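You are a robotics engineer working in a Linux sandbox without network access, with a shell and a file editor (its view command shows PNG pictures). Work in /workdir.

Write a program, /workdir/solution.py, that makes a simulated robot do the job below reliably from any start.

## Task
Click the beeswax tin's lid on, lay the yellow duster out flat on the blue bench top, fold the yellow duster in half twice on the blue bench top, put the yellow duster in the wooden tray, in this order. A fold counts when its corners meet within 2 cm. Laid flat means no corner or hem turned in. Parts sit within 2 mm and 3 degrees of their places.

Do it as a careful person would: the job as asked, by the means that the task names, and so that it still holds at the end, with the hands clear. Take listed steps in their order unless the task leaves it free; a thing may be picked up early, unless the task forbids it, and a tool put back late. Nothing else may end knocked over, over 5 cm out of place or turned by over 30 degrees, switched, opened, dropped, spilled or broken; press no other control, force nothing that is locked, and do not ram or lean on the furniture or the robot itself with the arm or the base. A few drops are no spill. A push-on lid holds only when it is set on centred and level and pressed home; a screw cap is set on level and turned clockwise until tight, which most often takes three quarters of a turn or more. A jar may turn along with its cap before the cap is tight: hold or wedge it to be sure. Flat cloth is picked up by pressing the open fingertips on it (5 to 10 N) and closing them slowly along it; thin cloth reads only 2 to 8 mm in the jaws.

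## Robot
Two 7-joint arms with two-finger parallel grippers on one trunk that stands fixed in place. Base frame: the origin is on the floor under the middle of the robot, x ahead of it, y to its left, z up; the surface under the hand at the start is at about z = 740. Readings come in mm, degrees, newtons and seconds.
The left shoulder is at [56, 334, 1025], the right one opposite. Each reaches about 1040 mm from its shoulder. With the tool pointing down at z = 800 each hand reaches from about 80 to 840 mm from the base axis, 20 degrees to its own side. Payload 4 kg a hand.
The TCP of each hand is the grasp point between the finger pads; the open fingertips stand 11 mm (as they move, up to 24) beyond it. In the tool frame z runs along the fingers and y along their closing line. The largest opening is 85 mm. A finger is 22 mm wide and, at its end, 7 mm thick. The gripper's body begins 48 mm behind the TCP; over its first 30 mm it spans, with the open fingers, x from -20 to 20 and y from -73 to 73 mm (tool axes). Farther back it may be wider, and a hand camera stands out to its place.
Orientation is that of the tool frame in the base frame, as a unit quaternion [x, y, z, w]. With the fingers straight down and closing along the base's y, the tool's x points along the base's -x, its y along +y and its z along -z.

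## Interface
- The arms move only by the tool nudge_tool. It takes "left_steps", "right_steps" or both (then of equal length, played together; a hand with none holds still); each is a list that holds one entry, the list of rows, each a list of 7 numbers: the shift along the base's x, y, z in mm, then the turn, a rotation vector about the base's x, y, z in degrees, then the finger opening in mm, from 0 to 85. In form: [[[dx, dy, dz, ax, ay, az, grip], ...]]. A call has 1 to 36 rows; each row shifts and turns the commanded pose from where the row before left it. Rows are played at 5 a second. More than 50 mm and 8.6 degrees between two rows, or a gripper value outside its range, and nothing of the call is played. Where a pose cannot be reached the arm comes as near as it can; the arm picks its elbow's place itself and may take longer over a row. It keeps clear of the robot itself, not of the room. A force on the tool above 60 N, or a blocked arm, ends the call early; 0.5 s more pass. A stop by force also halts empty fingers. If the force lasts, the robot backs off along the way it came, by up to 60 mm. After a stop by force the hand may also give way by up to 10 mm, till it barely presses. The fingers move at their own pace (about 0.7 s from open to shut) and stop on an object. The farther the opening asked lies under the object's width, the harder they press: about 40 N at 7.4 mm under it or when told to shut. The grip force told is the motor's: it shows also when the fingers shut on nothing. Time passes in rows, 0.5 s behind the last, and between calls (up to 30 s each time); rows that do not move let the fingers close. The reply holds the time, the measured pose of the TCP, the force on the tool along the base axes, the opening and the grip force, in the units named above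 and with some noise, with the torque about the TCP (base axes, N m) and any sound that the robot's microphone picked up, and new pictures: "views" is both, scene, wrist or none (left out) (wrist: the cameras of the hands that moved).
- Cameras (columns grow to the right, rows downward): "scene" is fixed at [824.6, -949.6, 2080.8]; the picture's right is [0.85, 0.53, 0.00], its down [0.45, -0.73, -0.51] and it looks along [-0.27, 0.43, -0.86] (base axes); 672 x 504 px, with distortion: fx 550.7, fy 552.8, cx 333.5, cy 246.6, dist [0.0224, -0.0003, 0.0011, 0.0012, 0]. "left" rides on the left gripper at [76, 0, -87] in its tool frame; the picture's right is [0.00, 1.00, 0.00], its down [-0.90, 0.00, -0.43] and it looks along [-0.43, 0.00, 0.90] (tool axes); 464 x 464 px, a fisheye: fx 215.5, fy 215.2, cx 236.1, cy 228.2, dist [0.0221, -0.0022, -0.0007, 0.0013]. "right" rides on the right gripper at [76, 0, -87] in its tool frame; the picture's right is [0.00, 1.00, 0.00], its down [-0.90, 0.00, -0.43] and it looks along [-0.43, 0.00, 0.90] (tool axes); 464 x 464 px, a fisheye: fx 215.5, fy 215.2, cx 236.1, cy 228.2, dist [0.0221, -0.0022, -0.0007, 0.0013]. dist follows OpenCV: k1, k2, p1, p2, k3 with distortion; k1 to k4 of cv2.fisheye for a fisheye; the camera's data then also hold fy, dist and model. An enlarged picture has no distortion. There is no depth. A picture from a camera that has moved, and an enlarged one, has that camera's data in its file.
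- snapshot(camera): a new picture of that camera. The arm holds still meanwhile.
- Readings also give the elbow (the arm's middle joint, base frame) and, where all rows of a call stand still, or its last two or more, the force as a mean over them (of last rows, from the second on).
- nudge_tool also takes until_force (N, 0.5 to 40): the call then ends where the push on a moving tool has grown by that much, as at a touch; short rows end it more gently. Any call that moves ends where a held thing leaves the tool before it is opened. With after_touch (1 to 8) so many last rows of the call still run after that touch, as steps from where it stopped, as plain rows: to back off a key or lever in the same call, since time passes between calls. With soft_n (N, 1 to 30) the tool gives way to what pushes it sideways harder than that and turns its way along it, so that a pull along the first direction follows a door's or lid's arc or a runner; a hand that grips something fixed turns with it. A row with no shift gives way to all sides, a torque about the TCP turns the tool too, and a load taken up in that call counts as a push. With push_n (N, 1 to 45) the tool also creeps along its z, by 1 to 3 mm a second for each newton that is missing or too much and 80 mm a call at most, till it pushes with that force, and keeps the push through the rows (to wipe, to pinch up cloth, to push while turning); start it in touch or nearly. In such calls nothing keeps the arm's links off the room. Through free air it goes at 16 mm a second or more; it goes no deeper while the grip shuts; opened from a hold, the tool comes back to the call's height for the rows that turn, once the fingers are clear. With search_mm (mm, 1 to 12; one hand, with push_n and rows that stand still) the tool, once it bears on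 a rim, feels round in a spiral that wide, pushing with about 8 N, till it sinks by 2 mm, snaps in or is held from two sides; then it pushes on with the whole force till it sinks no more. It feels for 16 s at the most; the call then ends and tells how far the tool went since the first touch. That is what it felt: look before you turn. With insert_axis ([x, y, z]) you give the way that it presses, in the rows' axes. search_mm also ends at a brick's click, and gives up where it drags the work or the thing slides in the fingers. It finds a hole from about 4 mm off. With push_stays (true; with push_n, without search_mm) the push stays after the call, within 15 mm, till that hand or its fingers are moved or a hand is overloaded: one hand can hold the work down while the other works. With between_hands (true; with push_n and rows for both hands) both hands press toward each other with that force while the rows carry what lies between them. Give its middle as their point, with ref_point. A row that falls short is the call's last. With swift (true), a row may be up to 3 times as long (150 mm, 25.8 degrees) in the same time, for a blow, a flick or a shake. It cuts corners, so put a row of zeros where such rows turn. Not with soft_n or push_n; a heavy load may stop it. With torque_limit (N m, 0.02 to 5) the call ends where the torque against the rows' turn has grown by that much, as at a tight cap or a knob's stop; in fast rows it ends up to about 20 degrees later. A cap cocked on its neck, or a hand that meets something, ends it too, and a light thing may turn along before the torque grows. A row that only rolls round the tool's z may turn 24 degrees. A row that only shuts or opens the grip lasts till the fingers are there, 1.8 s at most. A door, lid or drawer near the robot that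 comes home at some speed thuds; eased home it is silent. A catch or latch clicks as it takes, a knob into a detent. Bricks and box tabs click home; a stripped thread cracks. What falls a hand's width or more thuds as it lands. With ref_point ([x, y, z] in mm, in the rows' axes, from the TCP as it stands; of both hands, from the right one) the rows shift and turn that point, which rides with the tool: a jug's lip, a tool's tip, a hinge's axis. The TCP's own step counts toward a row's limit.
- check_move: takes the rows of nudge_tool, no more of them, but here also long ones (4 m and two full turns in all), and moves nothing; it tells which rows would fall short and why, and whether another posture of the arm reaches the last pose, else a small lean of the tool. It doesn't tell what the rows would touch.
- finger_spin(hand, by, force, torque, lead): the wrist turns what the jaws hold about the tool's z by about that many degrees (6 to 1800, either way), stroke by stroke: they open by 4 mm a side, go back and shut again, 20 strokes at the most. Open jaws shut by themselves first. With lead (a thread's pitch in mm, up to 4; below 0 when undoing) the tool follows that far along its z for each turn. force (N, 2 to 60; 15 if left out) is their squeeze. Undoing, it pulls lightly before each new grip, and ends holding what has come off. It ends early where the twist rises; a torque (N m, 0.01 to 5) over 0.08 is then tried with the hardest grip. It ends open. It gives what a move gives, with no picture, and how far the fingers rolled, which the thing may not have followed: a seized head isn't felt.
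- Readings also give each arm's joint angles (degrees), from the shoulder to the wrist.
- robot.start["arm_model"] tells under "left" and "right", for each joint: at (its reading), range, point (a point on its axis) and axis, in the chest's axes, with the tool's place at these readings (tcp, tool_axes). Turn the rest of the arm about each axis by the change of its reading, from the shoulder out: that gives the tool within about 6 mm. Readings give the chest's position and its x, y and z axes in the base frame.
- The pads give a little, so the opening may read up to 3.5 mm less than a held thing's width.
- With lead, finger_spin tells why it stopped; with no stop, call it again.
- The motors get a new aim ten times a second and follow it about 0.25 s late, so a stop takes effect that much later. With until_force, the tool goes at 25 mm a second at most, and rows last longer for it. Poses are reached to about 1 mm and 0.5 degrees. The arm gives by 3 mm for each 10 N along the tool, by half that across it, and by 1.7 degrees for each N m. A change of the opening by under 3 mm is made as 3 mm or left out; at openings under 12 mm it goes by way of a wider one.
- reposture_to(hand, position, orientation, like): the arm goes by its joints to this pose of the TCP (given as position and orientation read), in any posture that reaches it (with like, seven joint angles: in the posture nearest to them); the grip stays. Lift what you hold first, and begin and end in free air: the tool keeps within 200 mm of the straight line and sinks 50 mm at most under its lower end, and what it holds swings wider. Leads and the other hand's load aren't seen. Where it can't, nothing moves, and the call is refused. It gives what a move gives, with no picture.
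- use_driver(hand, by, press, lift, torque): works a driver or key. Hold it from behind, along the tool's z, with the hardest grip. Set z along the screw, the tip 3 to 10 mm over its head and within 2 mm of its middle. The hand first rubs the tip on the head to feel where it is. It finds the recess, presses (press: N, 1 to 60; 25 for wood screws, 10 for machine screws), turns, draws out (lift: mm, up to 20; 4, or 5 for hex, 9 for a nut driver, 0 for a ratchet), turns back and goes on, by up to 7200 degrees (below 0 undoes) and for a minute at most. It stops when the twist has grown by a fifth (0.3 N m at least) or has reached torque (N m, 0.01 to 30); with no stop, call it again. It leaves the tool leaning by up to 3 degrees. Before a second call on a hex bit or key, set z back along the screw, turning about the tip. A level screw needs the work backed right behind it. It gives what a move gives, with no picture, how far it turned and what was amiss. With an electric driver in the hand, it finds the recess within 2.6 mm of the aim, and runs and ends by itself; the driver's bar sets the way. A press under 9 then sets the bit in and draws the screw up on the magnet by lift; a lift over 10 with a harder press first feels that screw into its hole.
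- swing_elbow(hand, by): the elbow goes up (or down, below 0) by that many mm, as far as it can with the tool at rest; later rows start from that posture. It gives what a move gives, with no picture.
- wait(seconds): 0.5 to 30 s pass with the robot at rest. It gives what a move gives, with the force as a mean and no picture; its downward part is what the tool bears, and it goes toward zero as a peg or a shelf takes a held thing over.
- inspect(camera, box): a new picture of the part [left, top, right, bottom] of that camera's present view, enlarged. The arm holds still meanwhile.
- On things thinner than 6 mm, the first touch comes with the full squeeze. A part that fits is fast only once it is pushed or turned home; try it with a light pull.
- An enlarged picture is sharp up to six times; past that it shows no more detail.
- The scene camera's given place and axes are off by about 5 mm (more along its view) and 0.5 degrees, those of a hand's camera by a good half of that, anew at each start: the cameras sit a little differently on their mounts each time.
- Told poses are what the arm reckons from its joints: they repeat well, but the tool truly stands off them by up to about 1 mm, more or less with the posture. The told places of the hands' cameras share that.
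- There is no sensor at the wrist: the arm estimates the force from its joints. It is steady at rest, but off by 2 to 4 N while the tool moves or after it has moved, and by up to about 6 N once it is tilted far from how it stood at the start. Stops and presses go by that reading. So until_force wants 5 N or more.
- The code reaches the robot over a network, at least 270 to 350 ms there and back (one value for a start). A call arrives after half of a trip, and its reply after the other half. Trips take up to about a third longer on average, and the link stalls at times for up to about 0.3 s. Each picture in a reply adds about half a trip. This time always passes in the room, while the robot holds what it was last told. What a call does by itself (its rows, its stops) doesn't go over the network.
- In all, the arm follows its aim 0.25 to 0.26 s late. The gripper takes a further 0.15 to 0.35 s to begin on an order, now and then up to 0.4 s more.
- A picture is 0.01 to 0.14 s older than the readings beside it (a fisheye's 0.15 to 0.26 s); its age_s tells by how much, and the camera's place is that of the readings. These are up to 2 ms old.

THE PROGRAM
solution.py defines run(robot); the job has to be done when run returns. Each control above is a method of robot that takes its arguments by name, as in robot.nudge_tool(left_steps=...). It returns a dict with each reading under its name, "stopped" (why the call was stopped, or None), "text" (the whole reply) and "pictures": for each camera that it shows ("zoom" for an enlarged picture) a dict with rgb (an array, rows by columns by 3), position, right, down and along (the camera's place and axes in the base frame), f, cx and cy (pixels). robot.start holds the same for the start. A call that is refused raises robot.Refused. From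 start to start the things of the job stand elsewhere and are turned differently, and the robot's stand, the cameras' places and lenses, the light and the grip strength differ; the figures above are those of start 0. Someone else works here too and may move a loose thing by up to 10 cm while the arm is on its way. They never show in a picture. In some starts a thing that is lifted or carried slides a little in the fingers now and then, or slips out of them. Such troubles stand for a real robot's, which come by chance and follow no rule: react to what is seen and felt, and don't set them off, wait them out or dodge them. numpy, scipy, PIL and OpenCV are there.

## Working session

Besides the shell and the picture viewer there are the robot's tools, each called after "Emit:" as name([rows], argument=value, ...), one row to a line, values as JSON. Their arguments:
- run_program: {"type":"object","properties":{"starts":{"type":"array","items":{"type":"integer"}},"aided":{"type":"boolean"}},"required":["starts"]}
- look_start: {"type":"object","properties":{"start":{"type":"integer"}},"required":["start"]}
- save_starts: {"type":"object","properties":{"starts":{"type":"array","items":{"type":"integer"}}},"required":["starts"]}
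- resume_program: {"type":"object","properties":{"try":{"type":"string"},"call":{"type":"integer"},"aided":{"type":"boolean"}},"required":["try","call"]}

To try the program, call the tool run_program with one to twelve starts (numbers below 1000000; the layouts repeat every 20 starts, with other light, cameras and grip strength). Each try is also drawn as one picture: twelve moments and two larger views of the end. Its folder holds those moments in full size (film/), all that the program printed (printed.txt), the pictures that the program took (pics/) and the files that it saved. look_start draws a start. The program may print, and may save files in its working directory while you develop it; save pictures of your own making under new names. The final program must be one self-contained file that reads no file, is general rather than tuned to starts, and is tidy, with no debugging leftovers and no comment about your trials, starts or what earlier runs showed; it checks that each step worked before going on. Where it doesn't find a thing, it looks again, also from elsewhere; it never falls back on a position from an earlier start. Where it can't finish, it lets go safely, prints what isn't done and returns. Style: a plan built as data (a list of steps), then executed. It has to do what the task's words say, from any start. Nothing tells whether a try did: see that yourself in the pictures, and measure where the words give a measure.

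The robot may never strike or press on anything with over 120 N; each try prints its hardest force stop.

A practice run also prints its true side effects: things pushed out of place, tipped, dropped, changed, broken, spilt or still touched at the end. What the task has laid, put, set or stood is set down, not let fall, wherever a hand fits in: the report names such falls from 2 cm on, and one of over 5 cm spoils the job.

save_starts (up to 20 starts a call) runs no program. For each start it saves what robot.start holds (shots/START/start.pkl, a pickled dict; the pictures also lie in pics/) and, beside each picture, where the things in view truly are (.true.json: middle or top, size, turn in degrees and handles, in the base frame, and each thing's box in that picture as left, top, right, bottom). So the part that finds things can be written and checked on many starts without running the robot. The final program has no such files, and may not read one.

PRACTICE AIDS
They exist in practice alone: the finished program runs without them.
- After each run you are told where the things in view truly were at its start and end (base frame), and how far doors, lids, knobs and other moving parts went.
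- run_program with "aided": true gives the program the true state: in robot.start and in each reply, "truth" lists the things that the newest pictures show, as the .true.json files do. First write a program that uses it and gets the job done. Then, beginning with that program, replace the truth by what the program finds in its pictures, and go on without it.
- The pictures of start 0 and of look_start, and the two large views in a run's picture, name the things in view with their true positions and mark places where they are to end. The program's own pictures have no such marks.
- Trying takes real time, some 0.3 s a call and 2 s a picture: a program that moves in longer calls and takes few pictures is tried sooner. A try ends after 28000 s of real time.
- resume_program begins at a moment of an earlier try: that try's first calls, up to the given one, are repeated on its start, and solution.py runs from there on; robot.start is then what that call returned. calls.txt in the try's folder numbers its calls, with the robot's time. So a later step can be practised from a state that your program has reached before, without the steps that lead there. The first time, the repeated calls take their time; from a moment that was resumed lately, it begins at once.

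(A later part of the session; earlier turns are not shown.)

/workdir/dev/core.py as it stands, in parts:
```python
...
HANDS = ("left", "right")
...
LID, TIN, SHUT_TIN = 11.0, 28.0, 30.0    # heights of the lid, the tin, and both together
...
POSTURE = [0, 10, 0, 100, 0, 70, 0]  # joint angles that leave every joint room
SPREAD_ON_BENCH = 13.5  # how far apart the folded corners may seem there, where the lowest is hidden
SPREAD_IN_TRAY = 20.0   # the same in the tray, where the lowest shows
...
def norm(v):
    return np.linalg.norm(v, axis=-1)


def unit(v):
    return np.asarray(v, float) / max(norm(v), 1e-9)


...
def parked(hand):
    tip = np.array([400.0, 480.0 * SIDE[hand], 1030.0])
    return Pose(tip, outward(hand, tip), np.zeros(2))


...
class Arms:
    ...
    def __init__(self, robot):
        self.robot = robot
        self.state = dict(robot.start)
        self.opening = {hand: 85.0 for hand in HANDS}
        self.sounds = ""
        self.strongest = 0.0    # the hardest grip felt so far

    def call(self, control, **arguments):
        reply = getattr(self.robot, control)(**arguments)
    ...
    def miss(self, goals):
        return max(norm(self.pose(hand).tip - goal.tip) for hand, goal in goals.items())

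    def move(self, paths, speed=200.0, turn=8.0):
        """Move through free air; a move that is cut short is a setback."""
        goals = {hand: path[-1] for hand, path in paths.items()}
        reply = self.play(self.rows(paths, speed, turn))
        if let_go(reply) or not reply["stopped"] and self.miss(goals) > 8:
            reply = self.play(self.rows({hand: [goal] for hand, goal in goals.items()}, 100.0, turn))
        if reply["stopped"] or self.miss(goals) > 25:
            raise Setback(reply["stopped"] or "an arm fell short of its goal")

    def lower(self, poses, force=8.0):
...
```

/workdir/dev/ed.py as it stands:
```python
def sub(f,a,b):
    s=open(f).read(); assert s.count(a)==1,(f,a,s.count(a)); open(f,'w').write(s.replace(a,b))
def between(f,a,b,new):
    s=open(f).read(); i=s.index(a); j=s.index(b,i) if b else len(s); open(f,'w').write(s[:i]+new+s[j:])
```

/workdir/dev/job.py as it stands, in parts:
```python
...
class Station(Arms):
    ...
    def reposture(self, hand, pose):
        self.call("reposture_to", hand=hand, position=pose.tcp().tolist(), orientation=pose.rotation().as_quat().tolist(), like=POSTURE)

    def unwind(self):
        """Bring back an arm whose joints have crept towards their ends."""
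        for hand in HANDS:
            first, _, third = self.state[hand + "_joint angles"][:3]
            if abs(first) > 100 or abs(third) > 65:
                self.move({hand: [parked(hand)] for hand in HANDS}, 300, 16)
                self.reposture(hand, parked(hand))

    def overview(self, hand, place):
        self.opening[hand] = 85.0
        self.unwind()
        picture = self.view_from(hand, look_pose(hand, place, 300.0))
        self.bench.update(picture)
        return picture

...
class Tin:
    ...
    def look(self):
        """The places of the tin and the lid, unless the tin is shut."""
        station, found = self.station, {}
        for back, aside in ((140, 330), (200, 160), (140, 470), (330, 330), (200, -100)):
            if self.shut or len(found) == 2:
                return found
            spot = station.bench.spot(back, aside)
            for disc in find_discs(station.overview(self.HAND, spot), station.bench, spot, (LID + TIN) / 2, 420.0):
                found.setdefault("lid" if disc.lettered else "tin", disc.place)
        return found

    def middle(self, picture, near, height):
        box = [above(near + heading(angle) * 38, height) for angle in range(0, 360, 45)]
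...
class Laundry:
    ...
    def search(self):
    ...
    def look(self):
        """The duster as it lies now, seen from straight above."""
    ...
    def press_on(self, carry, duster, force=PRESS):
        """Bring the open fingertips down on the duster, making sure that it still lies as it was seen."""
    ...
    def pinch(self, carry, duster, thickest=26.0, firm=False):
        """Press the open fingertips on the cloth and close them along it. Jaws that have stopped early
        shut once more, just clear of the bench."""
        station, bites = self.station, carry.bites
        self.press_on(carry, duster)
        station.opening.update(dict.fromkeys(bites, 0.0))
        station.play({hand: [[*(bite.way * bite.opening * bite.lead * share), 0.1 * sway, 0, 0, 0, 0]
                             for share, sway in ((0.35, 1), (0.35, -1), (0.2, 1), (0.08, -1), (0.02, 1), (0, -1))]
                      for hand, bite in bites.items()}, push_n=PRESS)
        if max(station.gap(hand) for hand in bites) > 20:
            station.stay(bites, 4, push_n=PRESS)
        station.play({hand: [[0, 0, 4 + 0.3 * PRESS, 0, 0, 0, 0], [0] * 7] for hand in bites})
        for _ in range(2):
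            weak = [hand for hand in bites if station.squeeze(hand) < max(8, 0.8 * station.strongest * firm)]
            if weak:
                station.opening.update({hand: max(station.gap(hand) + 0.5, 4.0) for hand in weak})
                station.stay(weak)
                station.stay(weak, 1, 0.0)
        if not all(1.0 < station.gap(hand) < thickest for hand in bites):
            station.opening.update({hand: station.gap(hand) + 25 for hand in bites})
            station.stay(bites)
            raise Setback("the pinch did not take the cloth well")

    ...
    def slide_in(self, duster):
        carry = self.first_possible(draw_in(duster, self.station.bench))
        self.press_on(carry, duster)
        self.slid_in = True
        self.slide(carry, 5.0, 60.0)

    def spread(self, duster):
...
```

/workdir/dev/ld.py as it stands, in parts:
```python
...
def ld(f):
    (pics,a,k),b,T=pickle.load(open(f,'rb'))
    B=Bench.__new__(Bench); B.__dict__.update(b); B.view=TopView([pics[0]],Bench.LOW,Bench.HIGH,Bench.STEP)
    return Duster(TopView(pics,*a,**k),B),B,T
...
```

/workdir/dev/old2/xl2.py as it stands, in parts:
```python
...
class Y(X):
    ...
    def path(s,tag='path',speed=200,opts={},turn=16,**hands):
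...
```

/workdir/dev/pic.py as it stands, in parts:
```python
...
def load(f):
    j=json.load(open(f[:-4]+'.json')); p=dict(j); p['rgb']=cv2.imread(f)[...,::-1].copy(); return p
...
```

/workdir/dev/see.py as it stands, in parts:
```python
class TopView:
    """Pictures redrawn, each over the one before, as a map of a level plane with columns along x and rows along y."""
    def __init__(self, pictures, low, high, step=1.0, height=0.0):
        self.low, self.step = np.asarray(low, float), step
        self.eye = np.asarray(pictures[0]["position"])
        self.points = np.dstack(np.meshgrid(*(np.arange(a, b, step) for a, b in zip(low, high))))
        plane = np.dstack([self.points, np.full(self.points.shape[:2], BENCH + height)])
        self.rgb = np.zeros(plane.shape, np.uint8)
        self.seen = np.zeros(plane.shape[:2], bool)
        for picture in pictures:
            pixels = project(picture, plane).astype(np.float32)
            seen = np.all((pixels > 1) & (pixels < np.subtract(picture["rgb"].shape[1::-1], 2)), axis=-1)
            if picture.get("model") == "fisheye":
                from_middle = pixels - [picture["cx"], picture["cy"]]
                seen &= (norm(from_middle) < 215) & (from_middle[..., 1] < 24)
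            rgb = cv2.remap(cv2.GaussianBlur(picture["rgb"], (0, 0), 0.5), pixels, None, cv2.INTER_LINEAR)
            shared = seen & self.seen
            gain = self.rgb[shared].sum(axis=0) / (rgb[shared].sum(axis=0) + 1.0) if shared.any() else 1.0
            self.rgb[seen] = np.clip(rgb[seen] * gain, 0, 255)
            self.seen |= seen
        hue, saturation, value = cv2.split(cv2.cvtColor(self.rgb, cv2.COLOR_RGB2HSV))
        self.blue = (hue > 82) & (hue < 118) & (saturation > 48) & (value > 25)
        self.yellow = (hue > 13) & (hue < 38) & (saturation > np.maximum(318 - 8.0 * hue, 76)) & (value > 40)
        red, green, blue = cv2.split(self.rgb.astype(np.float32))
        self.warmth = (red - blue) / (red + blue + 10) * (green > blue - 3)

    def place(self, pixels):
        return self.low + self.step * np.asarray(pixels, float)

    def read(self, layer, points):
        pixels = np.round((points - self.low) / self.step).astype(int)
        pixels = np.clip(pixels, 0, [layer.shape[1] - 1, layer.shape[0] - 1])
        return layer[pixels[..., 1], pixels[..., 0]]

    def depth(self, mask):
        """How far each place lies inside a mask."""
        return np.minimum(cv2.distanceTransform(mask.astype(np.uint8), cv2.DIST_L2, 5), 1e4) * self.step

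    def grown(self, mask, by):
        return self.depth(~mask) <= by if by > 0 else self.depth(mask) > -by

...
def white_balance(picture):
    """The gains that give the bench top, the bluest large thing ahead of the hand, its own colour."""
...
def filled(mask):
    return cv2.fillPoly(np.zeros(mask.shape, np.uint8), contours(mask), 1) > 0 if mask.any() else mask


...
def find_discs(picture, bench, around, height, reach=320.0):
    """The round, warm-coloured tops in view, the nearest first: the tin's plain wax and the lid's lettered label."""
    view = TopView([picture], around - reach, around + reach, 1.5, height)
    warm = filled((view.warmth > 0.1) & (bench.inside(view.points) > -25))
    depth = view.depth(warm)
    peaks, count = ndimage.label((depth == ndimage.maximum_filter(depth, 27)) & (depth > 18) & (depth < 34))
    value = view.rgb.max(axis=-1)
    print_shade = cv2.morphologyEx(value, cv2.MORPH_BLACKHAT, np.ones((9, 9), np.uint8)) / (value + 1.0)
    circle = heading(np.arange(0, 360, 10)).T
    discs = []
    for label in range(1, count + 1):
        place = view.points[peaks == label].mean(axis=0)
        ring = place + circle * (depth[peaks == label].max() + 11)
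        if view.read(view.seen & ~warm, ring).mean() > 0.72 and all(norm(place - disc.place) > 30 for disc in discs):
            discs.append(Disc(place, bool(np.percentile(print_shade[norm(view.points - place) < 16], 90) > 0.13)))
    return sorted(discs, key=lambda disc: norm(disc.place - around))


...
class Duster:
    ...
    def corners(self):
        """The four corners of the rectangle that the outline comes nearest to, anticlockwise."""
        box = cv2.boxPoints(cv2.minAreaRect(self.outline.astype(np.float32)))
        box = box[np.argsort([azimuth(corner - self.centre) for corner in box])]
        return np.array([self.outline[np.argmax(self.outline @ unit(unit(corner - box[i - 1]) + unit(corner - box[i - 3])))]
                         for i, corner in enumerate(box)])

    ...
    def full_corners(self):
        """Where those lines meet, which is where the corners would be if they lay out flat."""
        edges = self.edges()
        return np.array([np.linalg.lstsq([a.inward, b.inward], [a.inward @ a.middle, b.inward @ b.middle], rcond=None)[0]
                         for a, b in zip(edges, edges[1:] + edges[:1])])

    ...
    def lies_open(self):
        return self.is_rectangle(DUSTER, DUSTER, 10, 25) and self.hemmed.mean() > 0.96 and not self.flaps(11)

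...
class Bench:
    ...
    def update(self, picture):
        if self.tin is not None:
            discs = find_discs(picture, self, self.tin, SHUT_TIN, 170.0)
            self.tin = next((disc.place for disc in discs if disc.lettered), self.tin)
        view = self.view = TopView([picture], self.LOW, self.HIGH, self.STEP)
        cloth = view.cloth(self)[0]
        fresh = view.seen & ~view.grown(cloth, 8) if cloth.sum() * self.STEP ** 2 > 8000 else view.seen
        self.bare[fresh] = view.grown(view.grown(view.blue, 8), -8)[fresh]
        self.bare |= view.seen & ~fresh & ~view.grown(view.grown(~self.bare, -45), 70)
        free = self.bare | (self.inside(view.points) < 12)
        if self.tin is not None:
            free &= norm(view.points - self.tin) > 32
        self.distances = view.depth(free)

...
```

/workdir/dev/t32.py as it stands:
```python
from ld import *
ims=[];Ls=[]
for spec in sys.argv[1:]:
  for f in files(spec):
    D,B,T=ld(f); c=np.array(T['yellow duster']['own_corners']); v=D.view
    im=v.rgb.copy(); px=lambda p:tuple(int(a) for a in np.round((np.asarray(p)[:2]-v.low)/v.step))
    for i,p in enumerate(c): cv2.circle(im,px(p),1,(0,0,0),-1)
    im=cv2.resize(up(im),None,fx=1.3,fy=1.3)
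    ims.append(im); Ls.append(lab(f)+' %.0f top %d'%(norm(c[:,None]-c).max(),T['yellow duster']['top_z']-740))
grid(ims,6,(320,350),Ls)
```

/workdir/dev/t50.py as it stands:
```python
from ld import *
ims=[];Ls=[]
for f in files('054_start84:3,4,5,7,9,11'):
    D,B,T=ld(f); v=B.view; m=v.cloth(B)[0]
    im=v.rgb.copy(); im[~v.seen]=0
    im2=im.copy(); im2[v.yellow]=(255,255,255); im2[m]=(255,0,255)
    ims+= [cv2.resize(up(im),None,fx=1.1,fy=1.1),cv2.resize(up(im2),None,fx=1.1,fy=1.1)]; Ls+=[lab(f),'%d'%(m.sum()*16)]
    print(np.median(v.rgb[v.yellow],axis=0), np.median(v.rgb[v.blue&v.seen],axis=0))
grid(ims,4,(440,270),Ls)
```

View /workdir/dev/s.png

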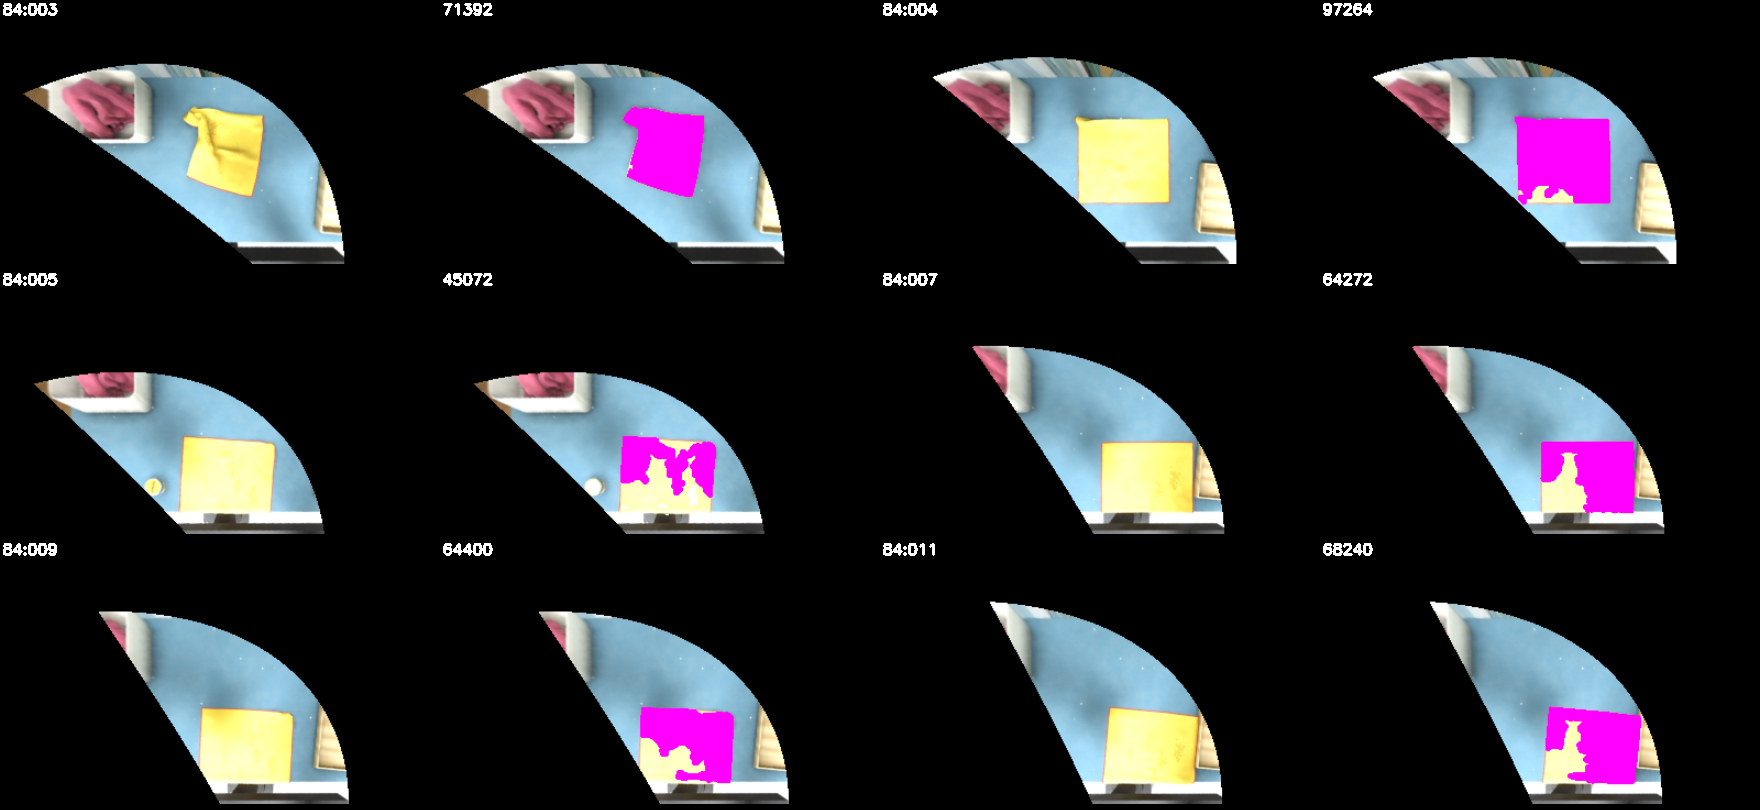

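```bash
cd /workdir/dev; cat > t51.py <<'EOF'
from ld import *
import re,os
# per run: clipped pixels on cloth and on tray wood
for run in sorted(glob.glob('/workdir/runs/0[45]*_start*')):
    fs=sorted(glob.glob(run+'/x*look.pkl'))
    if len(fs)<4: continue
    C=[];W=[];Wall=[]
    for f in fs[::2]:
        (pics,a,k),b,T=pickle.load(open(f,'rb'))
        if 'yellow duster' not in T or 'duster tray' not in T: continue
        p=pics[0]; rgb=p['rgb']
        t=T['duster tray']; tc=np.array(t['top'][:2]); c=np.array(T['yellow duster']['own_corners'])
        if norm(c[:,:2].mean(0)-tc)>230:
            v=TopView([p],tc-85,tc+85,3.0,5.0); W.append(v.rgb[v.seen])
        if T['yellow duster']['lies_open']>0.75:
            m=c[:,:2].mean(0)+[25,0]; v=TopView([p],m-95,m+95,3.0); C.append(v.rgb[v.seen])
    if not C or not W: continue
    C=np.concatenate(C);W=np.concatenate(W); cc=C[C[:,1]>=250]; ww=W[W[:,1]>=250]
    if len(cc)>0.1*len(C): print(os.path.basename(run),'cloth clipped %.2f'%(len(cc)/len(C)),'b',np.percentile(cc[:,2],[50,90,99,100]),'wood clipped %.2f'%(len(ww)/max(len(W),1)),np.percentile(ww[:,2],[0,1,10,50]) if len(ww) else '', 'wood median',np.median(W,axis=0) if len(W) else '')
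EOF
timeout 200 python3 t51.py; cat ../runs/054_start80/pics/013_left.json | head -50 | tr -d '\n ' ; echo; head -30 ../runs/054_start80/calls.txt | cut -c1-150
```

```text
042_start11 cloth clipped 0.36 b [132. 146. 156. 160.] wood clipped 0.03 [199. 200. 201. 206.] wood median [235. 211. 163.]
043_start1 cloth clipped 0.15 b [108. 111. 113. 115.] wood clipped 0.02 [191. 192. 194. 197.] wood median [235. 204. 153.]
044_start33 cloth clipped 0.50 b [130. 142. 148. 153.] wood clipped 0.12 [197. 199. 202. 210.] wood median [230. 209. 166.]
044_start34 cloth clipped 0.21 b [117. 123. 126. 129.] wood clipped 0.00  wood median [214. 190. 142.]
044_start35 cloth clipped 0.11 b [107. 111. 114. 115.] wood clipped 0.00  wood median [209. 169. 116.]
044_start38 cloth clipped 0.16 b [112. 119. 125. 129.] wood clipped 0.03 [202. 202. 203. 206.] wood median [235. 209. 166.]
045_start42 cloth clipped 0.34 b [109. 120. 131. 137.] wood clipped 0.00  wood median [203. 184. 137.]
046_start52 cloth clipped 0.31 b [121. 128. 134. 138.] wood clipped 0.00  wood median [216. 195. 159.]
046_start57 cloth clipped 0.59 b [128. 138. 144. 148.] wood clipped 0.00  wood median [220. 196. 147.]
046_start58 cloth clipped 0.46 b [ 99. 107. 115. 119.] wood clipped 0.00  wood median [246. 220. 168.]
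046_start59 cloth clipped 0.11 b [134. 141. 143. 146.] wood clipped 0.00  wood median [206. 176. 136.]
046_start63 cloth clipped 0.45 b [124. 131. 135. 140.] wood clipped 0.00  wood median [236. 203. 155.]
047_start64 cloth clipped 0.78 b [154. 171. 186. 192.] wood clipped 0.09 [202. 206. 209. 214.] wood median [245. 228. 180.]
047_start65 cloth clipped 0.68 b [143. 157. 162. 168.] wood clipped 0.11 [195. 198. 202. 211.] wood median [244. 225. 173.]
047_start66 cloth clipped 0.14 b [124. 132. 136. 142.] wood clipped 0.00  wood median [221. 198. 151.]
047_start68 cloth clipped 0.97 b [167. 188. 201. 212.] wood clipped 0.36 [184. 193. 199. 213.] wood median [254. 241. 189.]
047_start69 cloth clipped 0.37 b [116. 129. 137. 144.] wood clipped 0.11 [198. 198. 200. 204.] wood median [245. 220. 168.]
047_start70 cloth clipped 0.59 b [141. 155. 168. 178.] wood clipped 0.00 [199. 199. 199. 205.] wood median [237. 220. 172.]
047_start72 cloth clipped 0.34 b [111. 120. 127. 132.] wood clipped 0.03 [194. 194. 196. 200.] wood median [239. 213. 162.]
047_start74 cloth clipped 0.17 b [110. 119. 124. 126.] wood clipped 0.00  wood median [222. 195. 150.]
054_start82 cloth clipped 0.27 b [135. 141. 144. 147.] wood clipped 0.00  wood median [215. 192. 146.]
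054_start84 cloth clipped 0.94 b [163. 190. 202. 214.] wood clipped 0.28 [195. 199. 203. 210.] wood median [254. 239. 189.]
054_start85 cloth clipped 0.68 b [123. 133. 141. 146.] wood clipped 0.01 [202. 202. 203. 204.] wood median [225. 199. 154.]
054_start86 cloth clipped 0.81 b [116. 125. 129. 132.] wood clipped 0.08 [188. 191. 194. 199.] wood median [248. 220. 168.]
{"position":[374.9,275.9,1151.5],"right":[-0.1733,-0.9849,0.0009],"down":[-0.8903,0.157,0.4274],"along":[-0.4211,0.0732,-0.9041],"f":215.5,"cx":236.1,"cy":228.2,"fy":215.2,"dist":[0.0221,-0.0022,-0.0007,0.0013],"model":"fisheye","age_s":0.172}
1 7.6 s reposture_to
2 8.0 s snapshot
3 16.3 s reposture_to
4 16.7 s snapshot
5 17.2 s snapshot
6 17.7 s snapshot
7 19.8 s nudge_tool
8 20.1 s snapshot
9 23.3 s nudge_tool
10 23.6 s snapshot
11 26.2 s nudge_tool
12 26.5 s snapshot
13 29.6 s nudge_tool
14 29.9 s snapshot
15 32.6 s nudge_tool
16 33.0 s snapshot
17 36.3 s nudge_tool
18 36.6 s snapshot
19 37.2 s inspect
20 39.7 s nudge_tool
21 40.0 s snapshot
22 40.6 s inspect
23 43.1 s nudge_tool
24 43.4 s snapshot
25 43.9 s inspect
26 47.3 s nudge_tool
27 47.7 s snapshot
28 49.0 s nudge_tool
29 49.3 s snapshot
30 49.8 s inspect
```

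```bash
cd /workdir/dev; python3 t32.py 054_start83:22,23,24,25 054_start87:14,15,17 054_start86:10,14 054_start76:22,23 054_start85:22 054_start87:23 054_start82:7,8,19 054_start81:18 054_start86:22
```

```text
(no output)
```

View /workdir/dev/s.png

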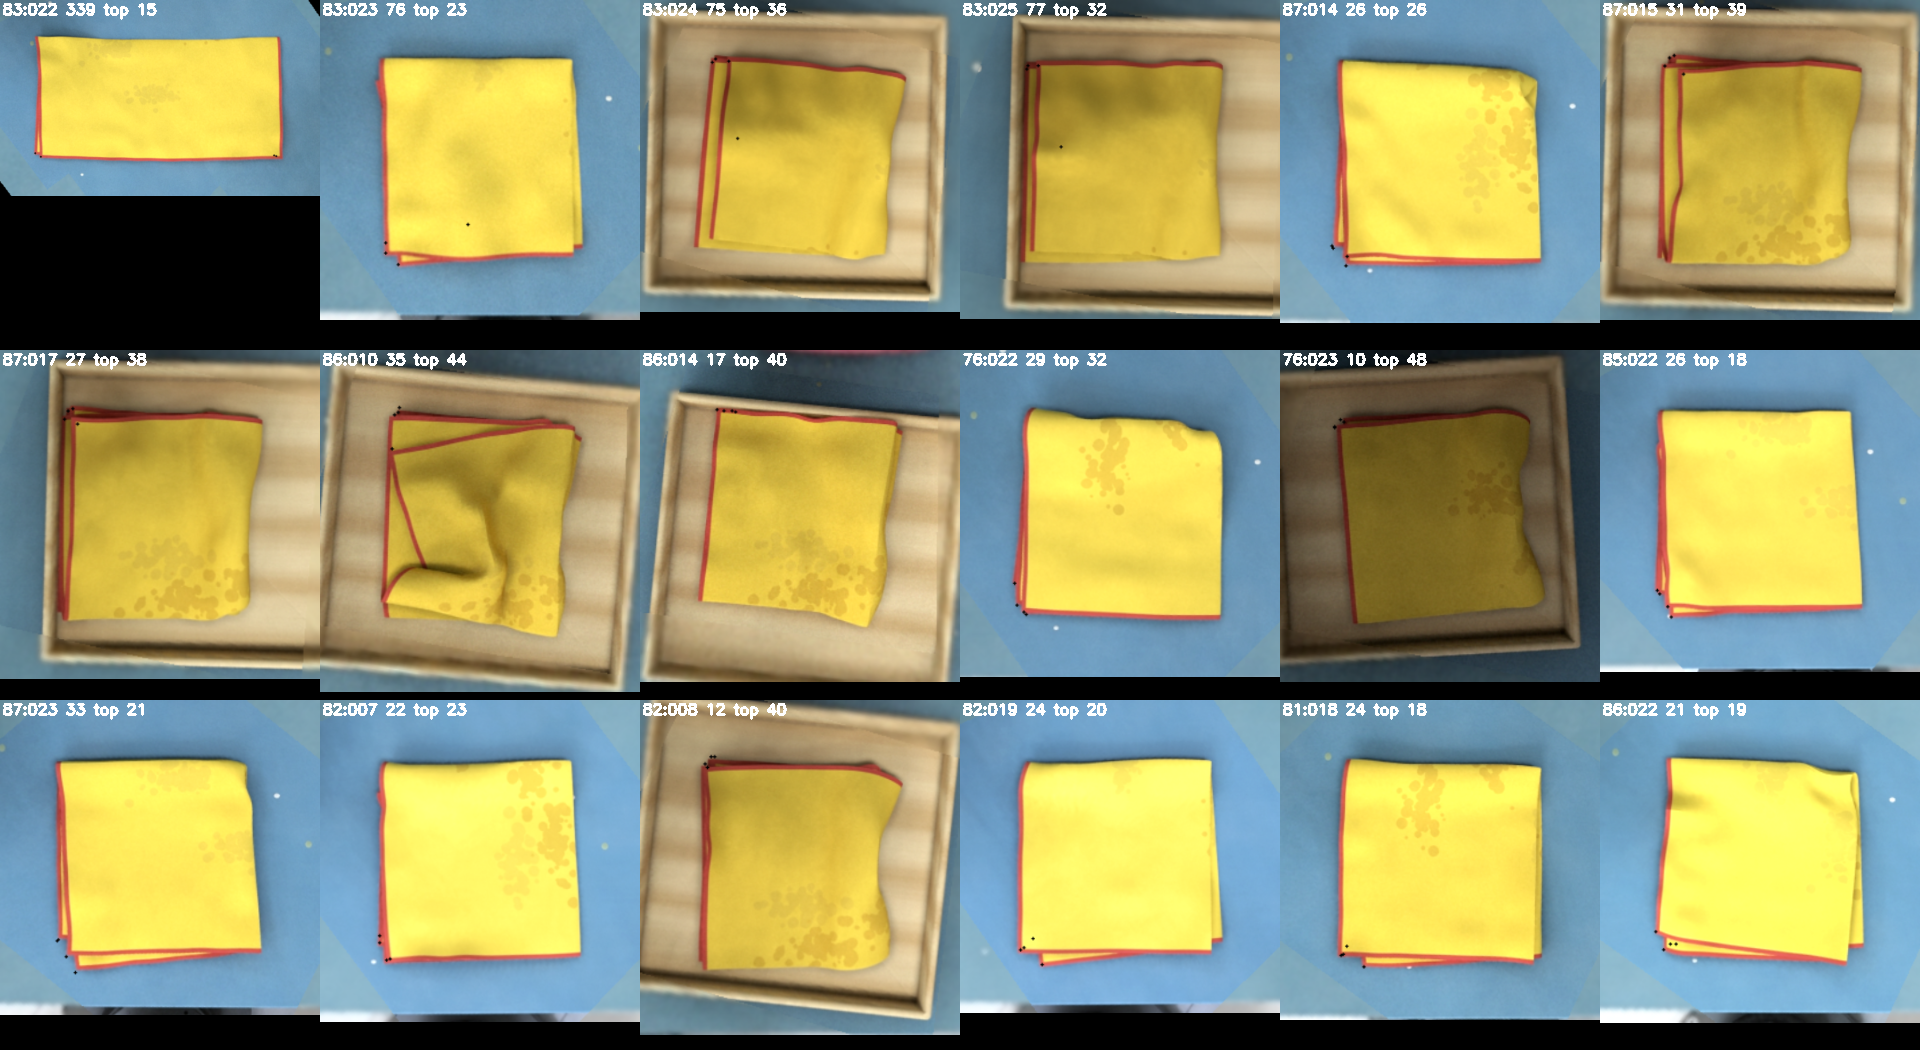

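```bash
cd /workdir/dev; cat > t52.py <<'EOF'
from ld import *
import re,os,json
from PIL import Image
def pic(f,g=np.ones(3)):
    d=json.load(open(f[:-4]+'.json')); d={k:(np.array(v) if isinstance(v,list) else v) for k,v in d.items()}
    rgb=np.array(Image.open(f).convert('RGB'))*g; rgb[...,2]/=np.maximum(rgb[...,1]/255,1); d['rgb']=np.clip(rgb,0,255).astype(np.uint8); return d
out=[]
for run in sorted(glob.glob('/workdir/runs/0[2345]*_start*')):
    try: L=open(run+'/log.txt').read()
    except: continue
    m=re.search(r"TINLOOK.*true \(\[(.*?)\], \S+\) \(\[(.*?)\]",L)
    if not m or not os.path.exists(run+'/pics/003_left.png'): continue
    tin,lid=[np.array(eval(x)) for x in m.groups()]
    if norm(tin[:2]-lid[:2])<30: continue
    g=white_balance(pic(run+'/pics/003_left.png'))
    fs=sorted(glob.glob(run+'/pics/*_left.png'))[1:]
    zooms=sorted(glob.glob(run+'/pics/*_zoom.png'))
    fs=[f for f in fs if len(zooms)>2 and os.path.basename(f)<os.path.basename(zooms[2])]
    for f in fs:
        p=pic(f,g)
        for name,c,h in (('tin',tin,TIN),('lid',lid,LID)):
            v=TopView([p],c[:2]-60,c[:2]+60,1.5,h)
            if not v.seen[20:60,20:60].all() or norm(p['position'][:2]-c[:2])>420: continue
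            warm=filled(v.warmth>0.1); d=v.depth(warm)*(norm(v.points-c[:2])<14)
            if d.max()<10: 
                out.append((name,os.path.basename(run),os.path.basename(f),d.max(),0,0,0,0,0,v.rgb)); continue
            pl=v.points[d==d.max()].mean(0); inner=norm(v.points-pl)<16
            F=[]
            for val in (v.rgb.max(-1),v.rgb[...,1]):
                sh=cv2.morphologyEx(val,cv2.MORPH_BLACKHAT,np.ones((9,9),np.uint8))/(val+1.0); F.append(np.percentile(sh[inner],90))
            r,gg,b=np.median(v.rgb[norm(v.points-pl)<18].astype(float),axis=0)
            out.append((name,os.path.basename(run),os.path.basename(f),d.max(),F[0],F[1],(gg-b)/(r-b+1e-6),r,norm(p['position']-c),v.rgb))
pickle.dump(out,open('discs.pkl','wb'))
np.set_printoptions(precision=2)
for name in ('tin','lid'):
    A=np.array([o[3:9] for o in out if o[0]==name]); print(name,len(A),'missed',(A[:,0]<18).sum()); A=A[A[:,0]>=18]
    for i,n in enumerate(['depth','shade max','shade green','hue','r','dist']): print('  ',n,np.percentile(A[:,i],[0,1,5,50,95,99,100]))
EOF
timeout 300 python3 t52.py
```

```text
tin 81 missed 1
   depth [22.2  22.42 23.08 24.88 25.77 26.07 26.07]
   shade max [0.   0.   0.   0.01 0.02 0.03 0.04]
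   shade green [0.01 0.01 0.01 0.03 0.05 0.06 0.06]
   hue [0.54 0.55 0.56 0.61 0.64 0.65 0.65]
   r [129.   138.48 162.9  193.5  247.1  252.21 253.  ]
   dist [236.16 237.3  251.91 401.14 490.83 506.79 527.7 ]
lid 144 missed 2
   depth [19.5  20.11 23.4  25.2  26.36 26.36 26.98]
   shade max [0.04 0.08 0.16 0.35 0.48 0.49 0.51]
   shade green [0.1  0.17 0.23 0.38 0.47 0.49 0.49]
   hue [0.67 0.69 0.71 0.74 0.89 1.   1.01]
   r [151.   157.64 184.05 236.   254.   255.   255.  ]
   dist [224.19 224.45 224.66 226.52 445.61 459.91 474.79]
```

```bash
cd /workdir/dev; python3 - <<'EOF'
from ed import *
sub('see.py','''        self.yellow = (hue > 13) & (hue < 38) & (saturation > np.maximum(318 - 8.0 * hue, 76)) & (value > 40)
        red, green, blue = cv2.split(self.rgb.astype(np.float32))
''','''        red, green, blue = cv2.split(self.rgb.astype(np.float32))
        self.overexposed = (green > 249) & (blue < 228)  # yellow cloth and pale wood come close there
        least = np.where(self.overexposed, 60, np.maximum(318 - 8.0 * hue, 76))
        self.yellow = (hue > 13) & (hue < 38) & (saturation > least) & (value > 40)
''')
sub('see.py','''        self.bare[fresh] = view''','''        fresh = fresh & ~view.grown(view.overexposed, 8)
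        self.bare[fresh] = view''')
sub('see.py','''    value = view.rgb.max(axis=-1)
    print_shade = cv2.morphologyEx(value, cv2.MORPH_BLACKHAT, np.ones((9, 9), np.uint8)) / (value + 1.0)
''','''    green = view.rgb[..., 1]
    print_shade = cv2.morphologyEx(green, cv2.MORPH_BLACKHAT, np.ones((9, 9), np.uint8)) / (green + 1.0)
''')
sub('see.py','90) > 0.13','90) > 0.09')
sub('job.py','''                found.setdefault("lid" if disc.lettered else "tin", disc.place)
''','''                found.setdefault("lid" if disc.lettered else "tin", disc.place)
            if len(found) == 2 and norm(found["lid"] - found["tin"]) < 40:
                del found["tin"]  # it was the lid, with glare on its letters
''')
sub('core.py','''        self.strongest = 0.0    # the hardest grip felt so far
''','''        self.strongest = 0.0    # the hardest grip felt so far
        self.cramped = set()    # the arms that have fallen short of a goal
''')
sub('core.py','''        if reply["stopped"] or self.miss(goals) > 25:
''','''        if reply["stopped"] or self.miss(goals) > 25:
            self.cramped.update(goals)
''')
between('job.py','    def unwind(self):','    def overview(','''    def unwind(self):
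        """Bring back an arm whose joints have crept towards their ends."""
        for hand in HANDS:
            if hand in self.cramped or np.any(np.abs(self.state[hand + "_joint angles"]) > JOINT_ROOM):
                with contextlib.suppress(Setback):
                    self.move({hand: [parked(hand)] for hand in HANDS}, 300, 16)
                self.cramped.discard(hand)
                self.reposture(hand, parked(hand))

''')
sub('core.py','''SPREAD_ON_BENCH =''','''JOINT_ROOM = [100, 180, 65, 180, 180, 180, 170]  # beyond these an arm goes back to that posture
SPREAD_ON_BENCH =''')
sub('job.py','''        self.press_on(carry, duster)
        self.slid_in = True
''','''        self.slid_in = True
        self.press_on(carry, duster)
''')
EOF
grep -n 'def overview' -B3 -A3 job.py; cat ed.py; cat > t53.py <<'EOF'
import glob,re,os,numpy as np
rows=[]
for run in sorted(glob.glob('/workdir/runs/0[45]*_start*')):
    try: L=open(run+'/log.txt').read().split('   SEEN ')[1:]
    except: continue
    for a,b in zip(L,L[1:]):
        if 'CARRY fold_once' not in a or 'SETBACK' in a: continue
        d=re.search(r'DIST (\[.*?\])',b); w=re.search(r'WORST \(np.float64\((.*?)\)',a) or re.search(r'WORST \((\S+?),',a); d0=re.search(r'DIST (\[.*?\])',a)
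        if not d: continue
        d=sorted(eval(d.group(1))); once=re.search(r'once (\d)',b).group(1)
        rows.append((d[1],os.path.basename(run),b[:4],once,re.search(r'flaps (\[.*?\])',b).group(1),round(float(w.group(1)),1) if w else None,min(eval(d0.group(1))[4:]),re.search(r'twice \d (\[.*?\])',b).group(1)))
for r in sorted(rows)[::-1]: 
    if r[0]>=11: print(*r)
print(len(rows),[ (r[0],r[5]) for r in sorted(rows) if r[0]<11])
EOF
python3 t53.py
```

```text
41-                self.cramped.discard(hand)
42-                self.reposture(hand, parked(hand))
43-
44:    def overview(self, hand, place):
45-        self.opening[hand] = 85.0
46-        self.unwind()
47-        picture = self.view_from(hand, look_pose(hand, place, 300.0))
def sub(f,a,b):
    s=open(f).read(); assert s.count(a)==1,(f,a,s.count(a)); open(f,'w').write(s.replace(a,b))
def between(f,a,b,new):
    s=open(f).read(); i=s.index(a); j=s.index(b,i) if b else len(s); open(f,'w').write(s[:i]+new+s[j:])
75 045_start48 x006 0 [27, 23] None 468 [333.1 131.4 335.9 177.4]
69 054_start76 x006 0 [19] 5.3 472 [337.1 166.2 344.9 194.4]
69 047_start68 x007 0 [21, 17] 7.1 471 [326.7 167.2 332.1 177.6]
66 045_start40 x007 0 [20] None 467 [331.6 174.1 336.2 166.3]
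39 046_start61 x008 1 [14] None 450 [340.7 163.9 337.5 158.4]
35 047_start66 x010 0 [22, 20] 4.3 465 [357.7 146.3 328.2 139.3]
34 047_start74 x009 0 [27, 19] 5.4 471 [333.1 164.  330.1 158.8]
31 045_start40 x012 0 [30, 18] None 474 [337.8 162.4 334.3 165.7]
29 054_start77 x021 0 [17, 10] 5.8 467 [340.2 148.1 343.  169. ]
29 046_start53 x007 0 [21, 11, 10, 9] None 447 [325.8 163.4 334.8 166.6]
27 054_start76 x021 1 [11] 7.3 457 [340.9 168.8 337.8 163. ]
26 047_start71 x011 0 [27, 26, 18] 5.6 470 [333.7 161.4 329.9 163.7]
26 046_start63 x010 1 [] None 454 [337.5 162.8 330.8 165. ]
23 044_start25 x007 0 [21, 13] None 469 [330.6 163.7 327.4 161.6]
22 044_start24 x008 1 [] None 461 [336.9 163.9 341.2 163.6]
21 054_start83 x017 0 [15, 9] 11.0 453 [350.9 161.4 338.6 160.9]
19 054_start87 x013 1 [] 4.6 465 [338.6 165.2 334.6 163.6]
18 047_start73 x016 0 [18, 10, 10] 4.1 464 [334.1 166.8 328.8 164.1]
18 045_start49 x009 1 [] None 455 [333.8 166.4 334.9 163.4]
18 043_start16 x007 1 [] None 470 [338.  164.8 334.7 166.4]
17 046_start56 x008 1 [] None 446 [339.6 167.3 334.6 167.2]
17 043_start12 x007 1 [] None 460 [337.4 163.9 347.5 145.3]
16 046_start54 x012 1 [10] None 450 [339.  163.7 331.1 158.5]
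16 046_start53 x011 1 [] None 463 [341.4 164.5 333.8 163.8]
16 044_start34 x006 1 [] None 470 [342.2 165.6 338.6 167.7]
14 044_start27 x008 1 [] None 468 [330.7 162.3 331.4 165.1]
13 054_start82 x018 1 [] 8.0 469 [333.6 164.8 334.7 162.5]
12 044_start30 x006 1 [] None 470 [343.7 168.2 343.  162.7]
11 054_start86 x021 1 [] 8.6 452 [341.3 162.4 344.5 167.1]
11 054_start77 x010 1 [] 5.5 468 [342.7 167.7 342.2 170.4]
11 047_start72 x008 1 [] 3.0 466 [330.8 165.2 330.9 166.3]
81 [(3, None), (3, None), (3, None), (3, 4.1), (3, 4.5), (4, None), (4, None), (4, None), (4, None), (4, None), (4, None), (4, None), (4, 3.6), (4, 4.7), (4, 4.5), (5, None), (5, None), (5, None), (5, None), (5, None), (5, 5.7), (5, 5.7), (5, 4.4), (5, 5.9), (5, 5.8), (6, None), (6, None), (6, 7.0), (7, None), (7, None), (7, None), (7, None), (7, None), (7, 6.4), (8, None), (8, 6.0), (8, 7.5), (8, 6.2), (9, None), (9, None), (9, None), (9, 6.0), (9, 4.5), (9, 5.1), (10, None), (10, None), (10, None), (10, None), (10, 4.6), (10, 4.4)]
```

```bash
cd /workdir/dev; ./mk.sh core.py see.py plan.py job.py; cat > t54.py <<'EOF'
from ld import *
import re,os
rows=[]
for run in sorted(glob.glob('/workdir/runs/04[4567]_start*')+glob.glob('/workdir/runs/054_start*')):
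    L=open(run+'/log.txt').read()
    for n in re.findall(r'SEEN (x\d+_look) .* flat 1',L):
        try: D,B,T=ld(f'{run}/{n}.pkl')
        except Exception as e: continue
        c=np.array(T['yellow duster']['own_corners']); dg=min(norm(c[0]-c[2]),norm(c[1]-c[3]))
        fc=D.full_corners(); sh=np.array([norm(D.outline-p).min() for p in fc]); k=D.corners()
        dd=norm(k[:2]-k[2:]); side=np.sqrt(D.area)
        cen=fc.mean(0); reach=np.array([ (D.outline@unit(p-cen)).max()-p@unit(p-cen) for p in fc])
        # area missing near each corner
        rows.append((dg,c[:,2].max()-741,sh.max(),sh.max()-np.sort(sh)[1],abs(dd[0]-dd[1]),side*2**.5-dd.min(),D.lies_open(),os.path.basename(run)+n[:4]))
np.set_printoptions(precision=1)
for r in sorted(rows): print('%.0f z%.0f | worst %.1f rel %.1f ddiag %.1f short %.1f'%r[:6],r[6],r[7])
EOF
timeout 250 python3 t54.py; python3 t50.py >/dev/null
```

```text
439 z26 | worst 17.4 rel 14.3 ddiag 16.2 short 21.3 True 054_start77x018
445 z21 | worst 13.3 rel 9.6 ddiag 11.9 short 17.7 True 047_start66x008
446 z12 | worst 10.8 rel 7.6 ddiag 10.0 short 16.8 True 046_start56x007
447 z10 | worst 12.7 rel 9.9 ddiag 18.2 short 21.0 True 047_start65x017
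447 z17 | worst 12.0 rel 9.0 ddiag 6.1 short 13.4 True 046_start53x006
448 z13 | worst 12.8 rel 9.0 ddiag 9.5 short 15.9 True 044_start30x012
449 z21 | worst 13.3 rel 9.2 ddiag 14.1 short 19.6 True 047_start70x014
449 z21 | worst 16.5 rel 13.2 ddiag 13.2 short 18.5 True 046_start62x009
450 z22 | worst 16.4 rel 13.7 ddiag 15.7 short 18.3 True 046_start61x007
450 z13 | worst 13.1 rel 7.8 ddiag 9.5 short 17.1 True 046_start54x011
451 z18 | worst 15.0 rel 10.5 ddiag 9.8 short 17.7 True 047_start75x009
452 z18 | worst 8.6 rel 4.6 ddiag 16.2 short 18.3 True 054_start86x020
452 z18 | worst 11.2 rel 7.0 ddiag 8.3 short 15.3 True 047_start75x017
452 z18 | worst 13.9 rel 9.7 ddiag 9.5 short 16.8 True 047_start75x013
453 z14 | worst 11.0 rel 7.1 ddiag 13.8 short 17.5 True 054_start83x016
453 z19 | worst 10.6 rel 6.5 ddiag 3.7 short 11.9 True 047_start75x018
453 z18 | worst 13.7 rel 9.5 ddiag 8.9 short 16.7 True 047_start75x011
454 z20 | worst 6.8 rel 1.6 ddiag 9.3 short 14.0 True 046_start63x009
454 z9 | worst 12.3 rel 9.8 ddiag 13.2 short 17.0 True 054_start84x006
454 z17 | worst 15.7 rel 12.4 ddiag 7.0 short 16.5 True 047_start75x012
454 z17 | worst 13.5 rel 9.0 ddiag 5.3 short 16.0 True 047_start75x010
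455 z11 | worst 10.2 rel 5.3 ddiag 3.2 short 14.8 True 045_start49x008
456 z11 | worst 8.9 rel 4.8 ddiag 13.9 short 17.3 True 047_start65x010
457 z19 | worst 7.3 rel 5.2 ddiag 7.9 short 11.6 True 054_start76x020
457 z0 | worst 15.8 rel 13.9 ddiag 8.7 short 16.5 True 054_start84x008
460 z6 | worst 5.9 rel 1.7 ddiag 10.9 short 14.1 True 047_start70x007
461 z18 | worst 4.2 rel 2.1 ddiag 0.4 short 6.0 True 046_start57x006
461 z14 | worst 5.0 rel 2.8 ddiag 4.3 short 9.4 True 044_start24x007
461 z11 | worst 8.3 rel 5.4 ddiag 9.1 short 13.9 True 045_start43x011
462 z5 | worst 4.0 rel 0.7 ddiag 5.5 short 9.3 True 047_start73x014
463 z0 | worst 7.8 rel 3.2 ddiag 6.3 short 13.6 True 046_start53x010
463 z4 | worst 6.0 rel 1.8 ddiag 8.7 short 13.0 True 047_start70x008
464 z0 | worst 10.0 rel 4.8 ddiag 6.9 short 15.0 True 047_start69x015
464 z8 | worst 4.1 rel 0.8 ddiag 12.4 short 12.3 True 047_start73x015
464 z12 | worst 4.7 rel 1.5 ddiag 1.6 short 9.2 True 047_start71x017
465 z7 | worst 7.0 rel 2.7 ddiag 11.2 short 13.3 True 054_start85x008
465 z20 | worst 4.6 rel 2.8 ddiag 5.6 short 8.2 True 054_start87x012
465 z13 | worst 4.9 rel 1.1 ddiag 14.8 short 12.3 True 047_start69x019
465 z11 | worst 4.0 rel 0.9 ddiag 2.1 short 7.2 True 047_start72x006
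465 z11 | worst 4.3 rel 2.1 ddiag 4.3 short 8.4 True 047_start66x009
465 z13 | worst 6.3 rel 3.1 ddiag 2.3 short 8.1 True 045_start45x007
466 z17 | worst 3.8 rel 2.2 ddiag 1.3 short 5.1 True 045_start41x005
466 z8 | worst 5.2 rel 2.1 ddiag 1.4 short 7.1 True 044_start23x005
466 z1 | worst 6.8 rel 2.9 ddiag 6.0 short 11.8 True 045_start51x008
466 z2 | worst 5.1 rel 1.8 ddiag 9.4 short 13.3 True 054_start83x021
466 z9 | worst 3.0 rel 0.5 ddiag 2.6 short 6.5 True 047_start72x007
466 z11 | worst 7.5 rel 3.9 ddiag 4.6 short 9.9 True 054_start81x016
467 z4 | worst 6.2 rel 2.9 ddiag 2.0 short 8.9 True 044_start31x010
467 z10 | worst 4.1 rel 1.3 ddiag 3.2 short 8.6 True 044_start33x008
467 z0 | worst 5.8 rel 1.2 ddiag 9.5 short 13.9 True 054_start77x020
467 z5 | worst 6.1 rel 2.5 ddiag 5.2 short 11.6 True 045_start47x008
467 z5 | worst 4.6 rel 0.8 ddiag 1.4 short 8.4 True 047_start70x015
467 z1 | worst 6.6 rel 2.8 ddiag 6.1 short 11.9 True 045_start40x006
468 z0 | worst 6.0 rel 2.2 ddiag 2.9 short 10.3 True 047_start67x015
468 z0 | worst 5.8 rel 2.0 ddiag 6.8 short 10.2 True 054_start85x020
468 z0 | worst 5.8 rel 3.0 ddiag 3.8 short 9.5 True 045_start48x005
468 z6 | worst 5.5 rel 4.2 ddiag 2.5 short 6.5 True 054_start77x009
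468 z12 | worst 2.9 rel 1.6 ddiag 7.0 short 6.1 True 044_start27x007
468 z11 | worst 6.2 rel 5.1 ddiag 1.9 short 7.4 True 046_start52x010
469 z0 | worst 6.4 rel 3.4 ddiag 4.0 short 10.4 True 054_start78x014
469 z0 | worst 5.7 rel 2.4 ddiag 2.5 short 9.9 True 047_start67x016
469 z7 | worst 4.3 rel 1.0 ddiag 2.1 short 7.6 True 044_start25x006
469 z7 | worst 8.0 rel 6.1 ddiag 5.9 short 9.3 True 054_start82x017
469 z10 | worst 5.7 rel 5.0 ddiag 6.7 short 7.7 True 047_start73x007
469 z13 | worst 4.7 rel 2.2 ddiag 3.7 short 7.3 True 047_start71x009
469 z4 | worst 6.2 rel 4.3 ddiag 7.1 short 11.2 True 054_start87x021
470 z7 | worst 5.4 rel 2.1 ddiag 7.9 short 10.2 True 044_start30x005
470 z2 | worst 5.7 rel 2.2 ddiag 0.6 short 8.9 True 047_start69x006
470 z3 | worst 5.9 rel 1.6 ddiag 0.9 short 9.3 True 047_start69x005
470 z2 | worst 4.9 rel 1.9 ddiag 2.9 short 7.8 True 044_start35x008
470 z10 | worst 5.2 rel 3.4 ddiag 0.2 short 4.0 True 044_start34x005
470 z3 | worst 7.9 rel 6.0 ddiag 0.9 short 8.0 True 047_start68x005
470 z1 | worst 5.9 rel 1.8 ddiag 0.3 short 8.3 True 044_start28x006
470 z4 | worst 5.6 rel 2.4 ddiag 1.3 short 7.5 True 047_start71x010
470 z10 | worst 4.5 rel 3.3 ddiag 1.3 short 5.8 True 054_start86x007
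470 z10 | worst 3.5 rel 0.9 ddiag 2.6 short 7.1 True 045_start50x005
470 z4 | worst 4.4 rel 2.3 ddiag 0.5 short 6.4 True 046_start58x006
470 z8 | worst 6.0 rel 4.3 ddiag 7.6 short 9.0 True 047_start73x008
471 z0 | worst 4.3 rel 0.9 ddiag 2.9 short 8.5 True 045_start46x005
471 z4 | worst 3.7 rel 0.7 ddiag 3.0 short 7.3 True 047_start74x015
471 z1 | worst 6.7 rel 2.2 ddiag 4.7 short 10.5 True 045_start44x009
471 z4 | worst 5.4 rel 3.3 ddiag 0.2 short 6.2 True 047_start74x008
471 z2 | worst 7.1 rel 5.5 ddiag 3.0 short 8.8 True 047_start68x006
472 z4 | worst 5.7 rel 3.6 ddiag 0.6 short 6.7 True 047_start74x007
472 z9 | worst 4.4 rel 1.8 ddiag 1.4 short 7.2 True 047_start71x018
472 z2 | worst 3.7 rel 1.2 ddiag 4.7 short 7.9 True 044_start26x007
472 z6 | worst 4.5 rel 1.8 ddiag 1.7 short 7.8 True 054_start78x006
472 z0 | worst 5.3 rel 2.6 ddiag 1.5 short 7.1 True 054_start76x005
472 z0 | worst 5.9 rel 3.0 ddiag 2.9 short 7.7 True 054_start82x005
472 z3 | worst 4.4 rel 1.6 ddiag 0.5 short 6.4 True 047_start74x016
472 z0 | worst 4.7 rel 2.1 ddiag 4.2 short 8.8 True 054_start83x006
472 z4 | worst 4.5 rel 2.2 ddiag 1.7 short 5.9 True 054_start81x005
473 z7 | worst 4.8 rel 3.7 ddiag 2.8 short 5.5 True 047_start66x014
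473 z1 | worst 4.1 rel 1.3 ddiag 1.0 short 7.3 True 054_start76x012
473 z0 | worst 4.9 rel 3.4 ddiag 2.6 short 6.8 True 044_start38x006
473 z2 | worst 3.4 rel 0.7 ddiag 2.3 short 6.8 True 045_start42x006
473 z5 | worst 3.6 rel 3.0 ddiag 4.9 short 5.6 True 047_start66x015
474 z0 | worst 4.6 rel 2.4 ddiag 0.3 short 5.7 True 045_start40x011
475 z5 | worst 3.3 rel 1.0 ddiag 0.2 short 5.0 True 046_start54x005
```

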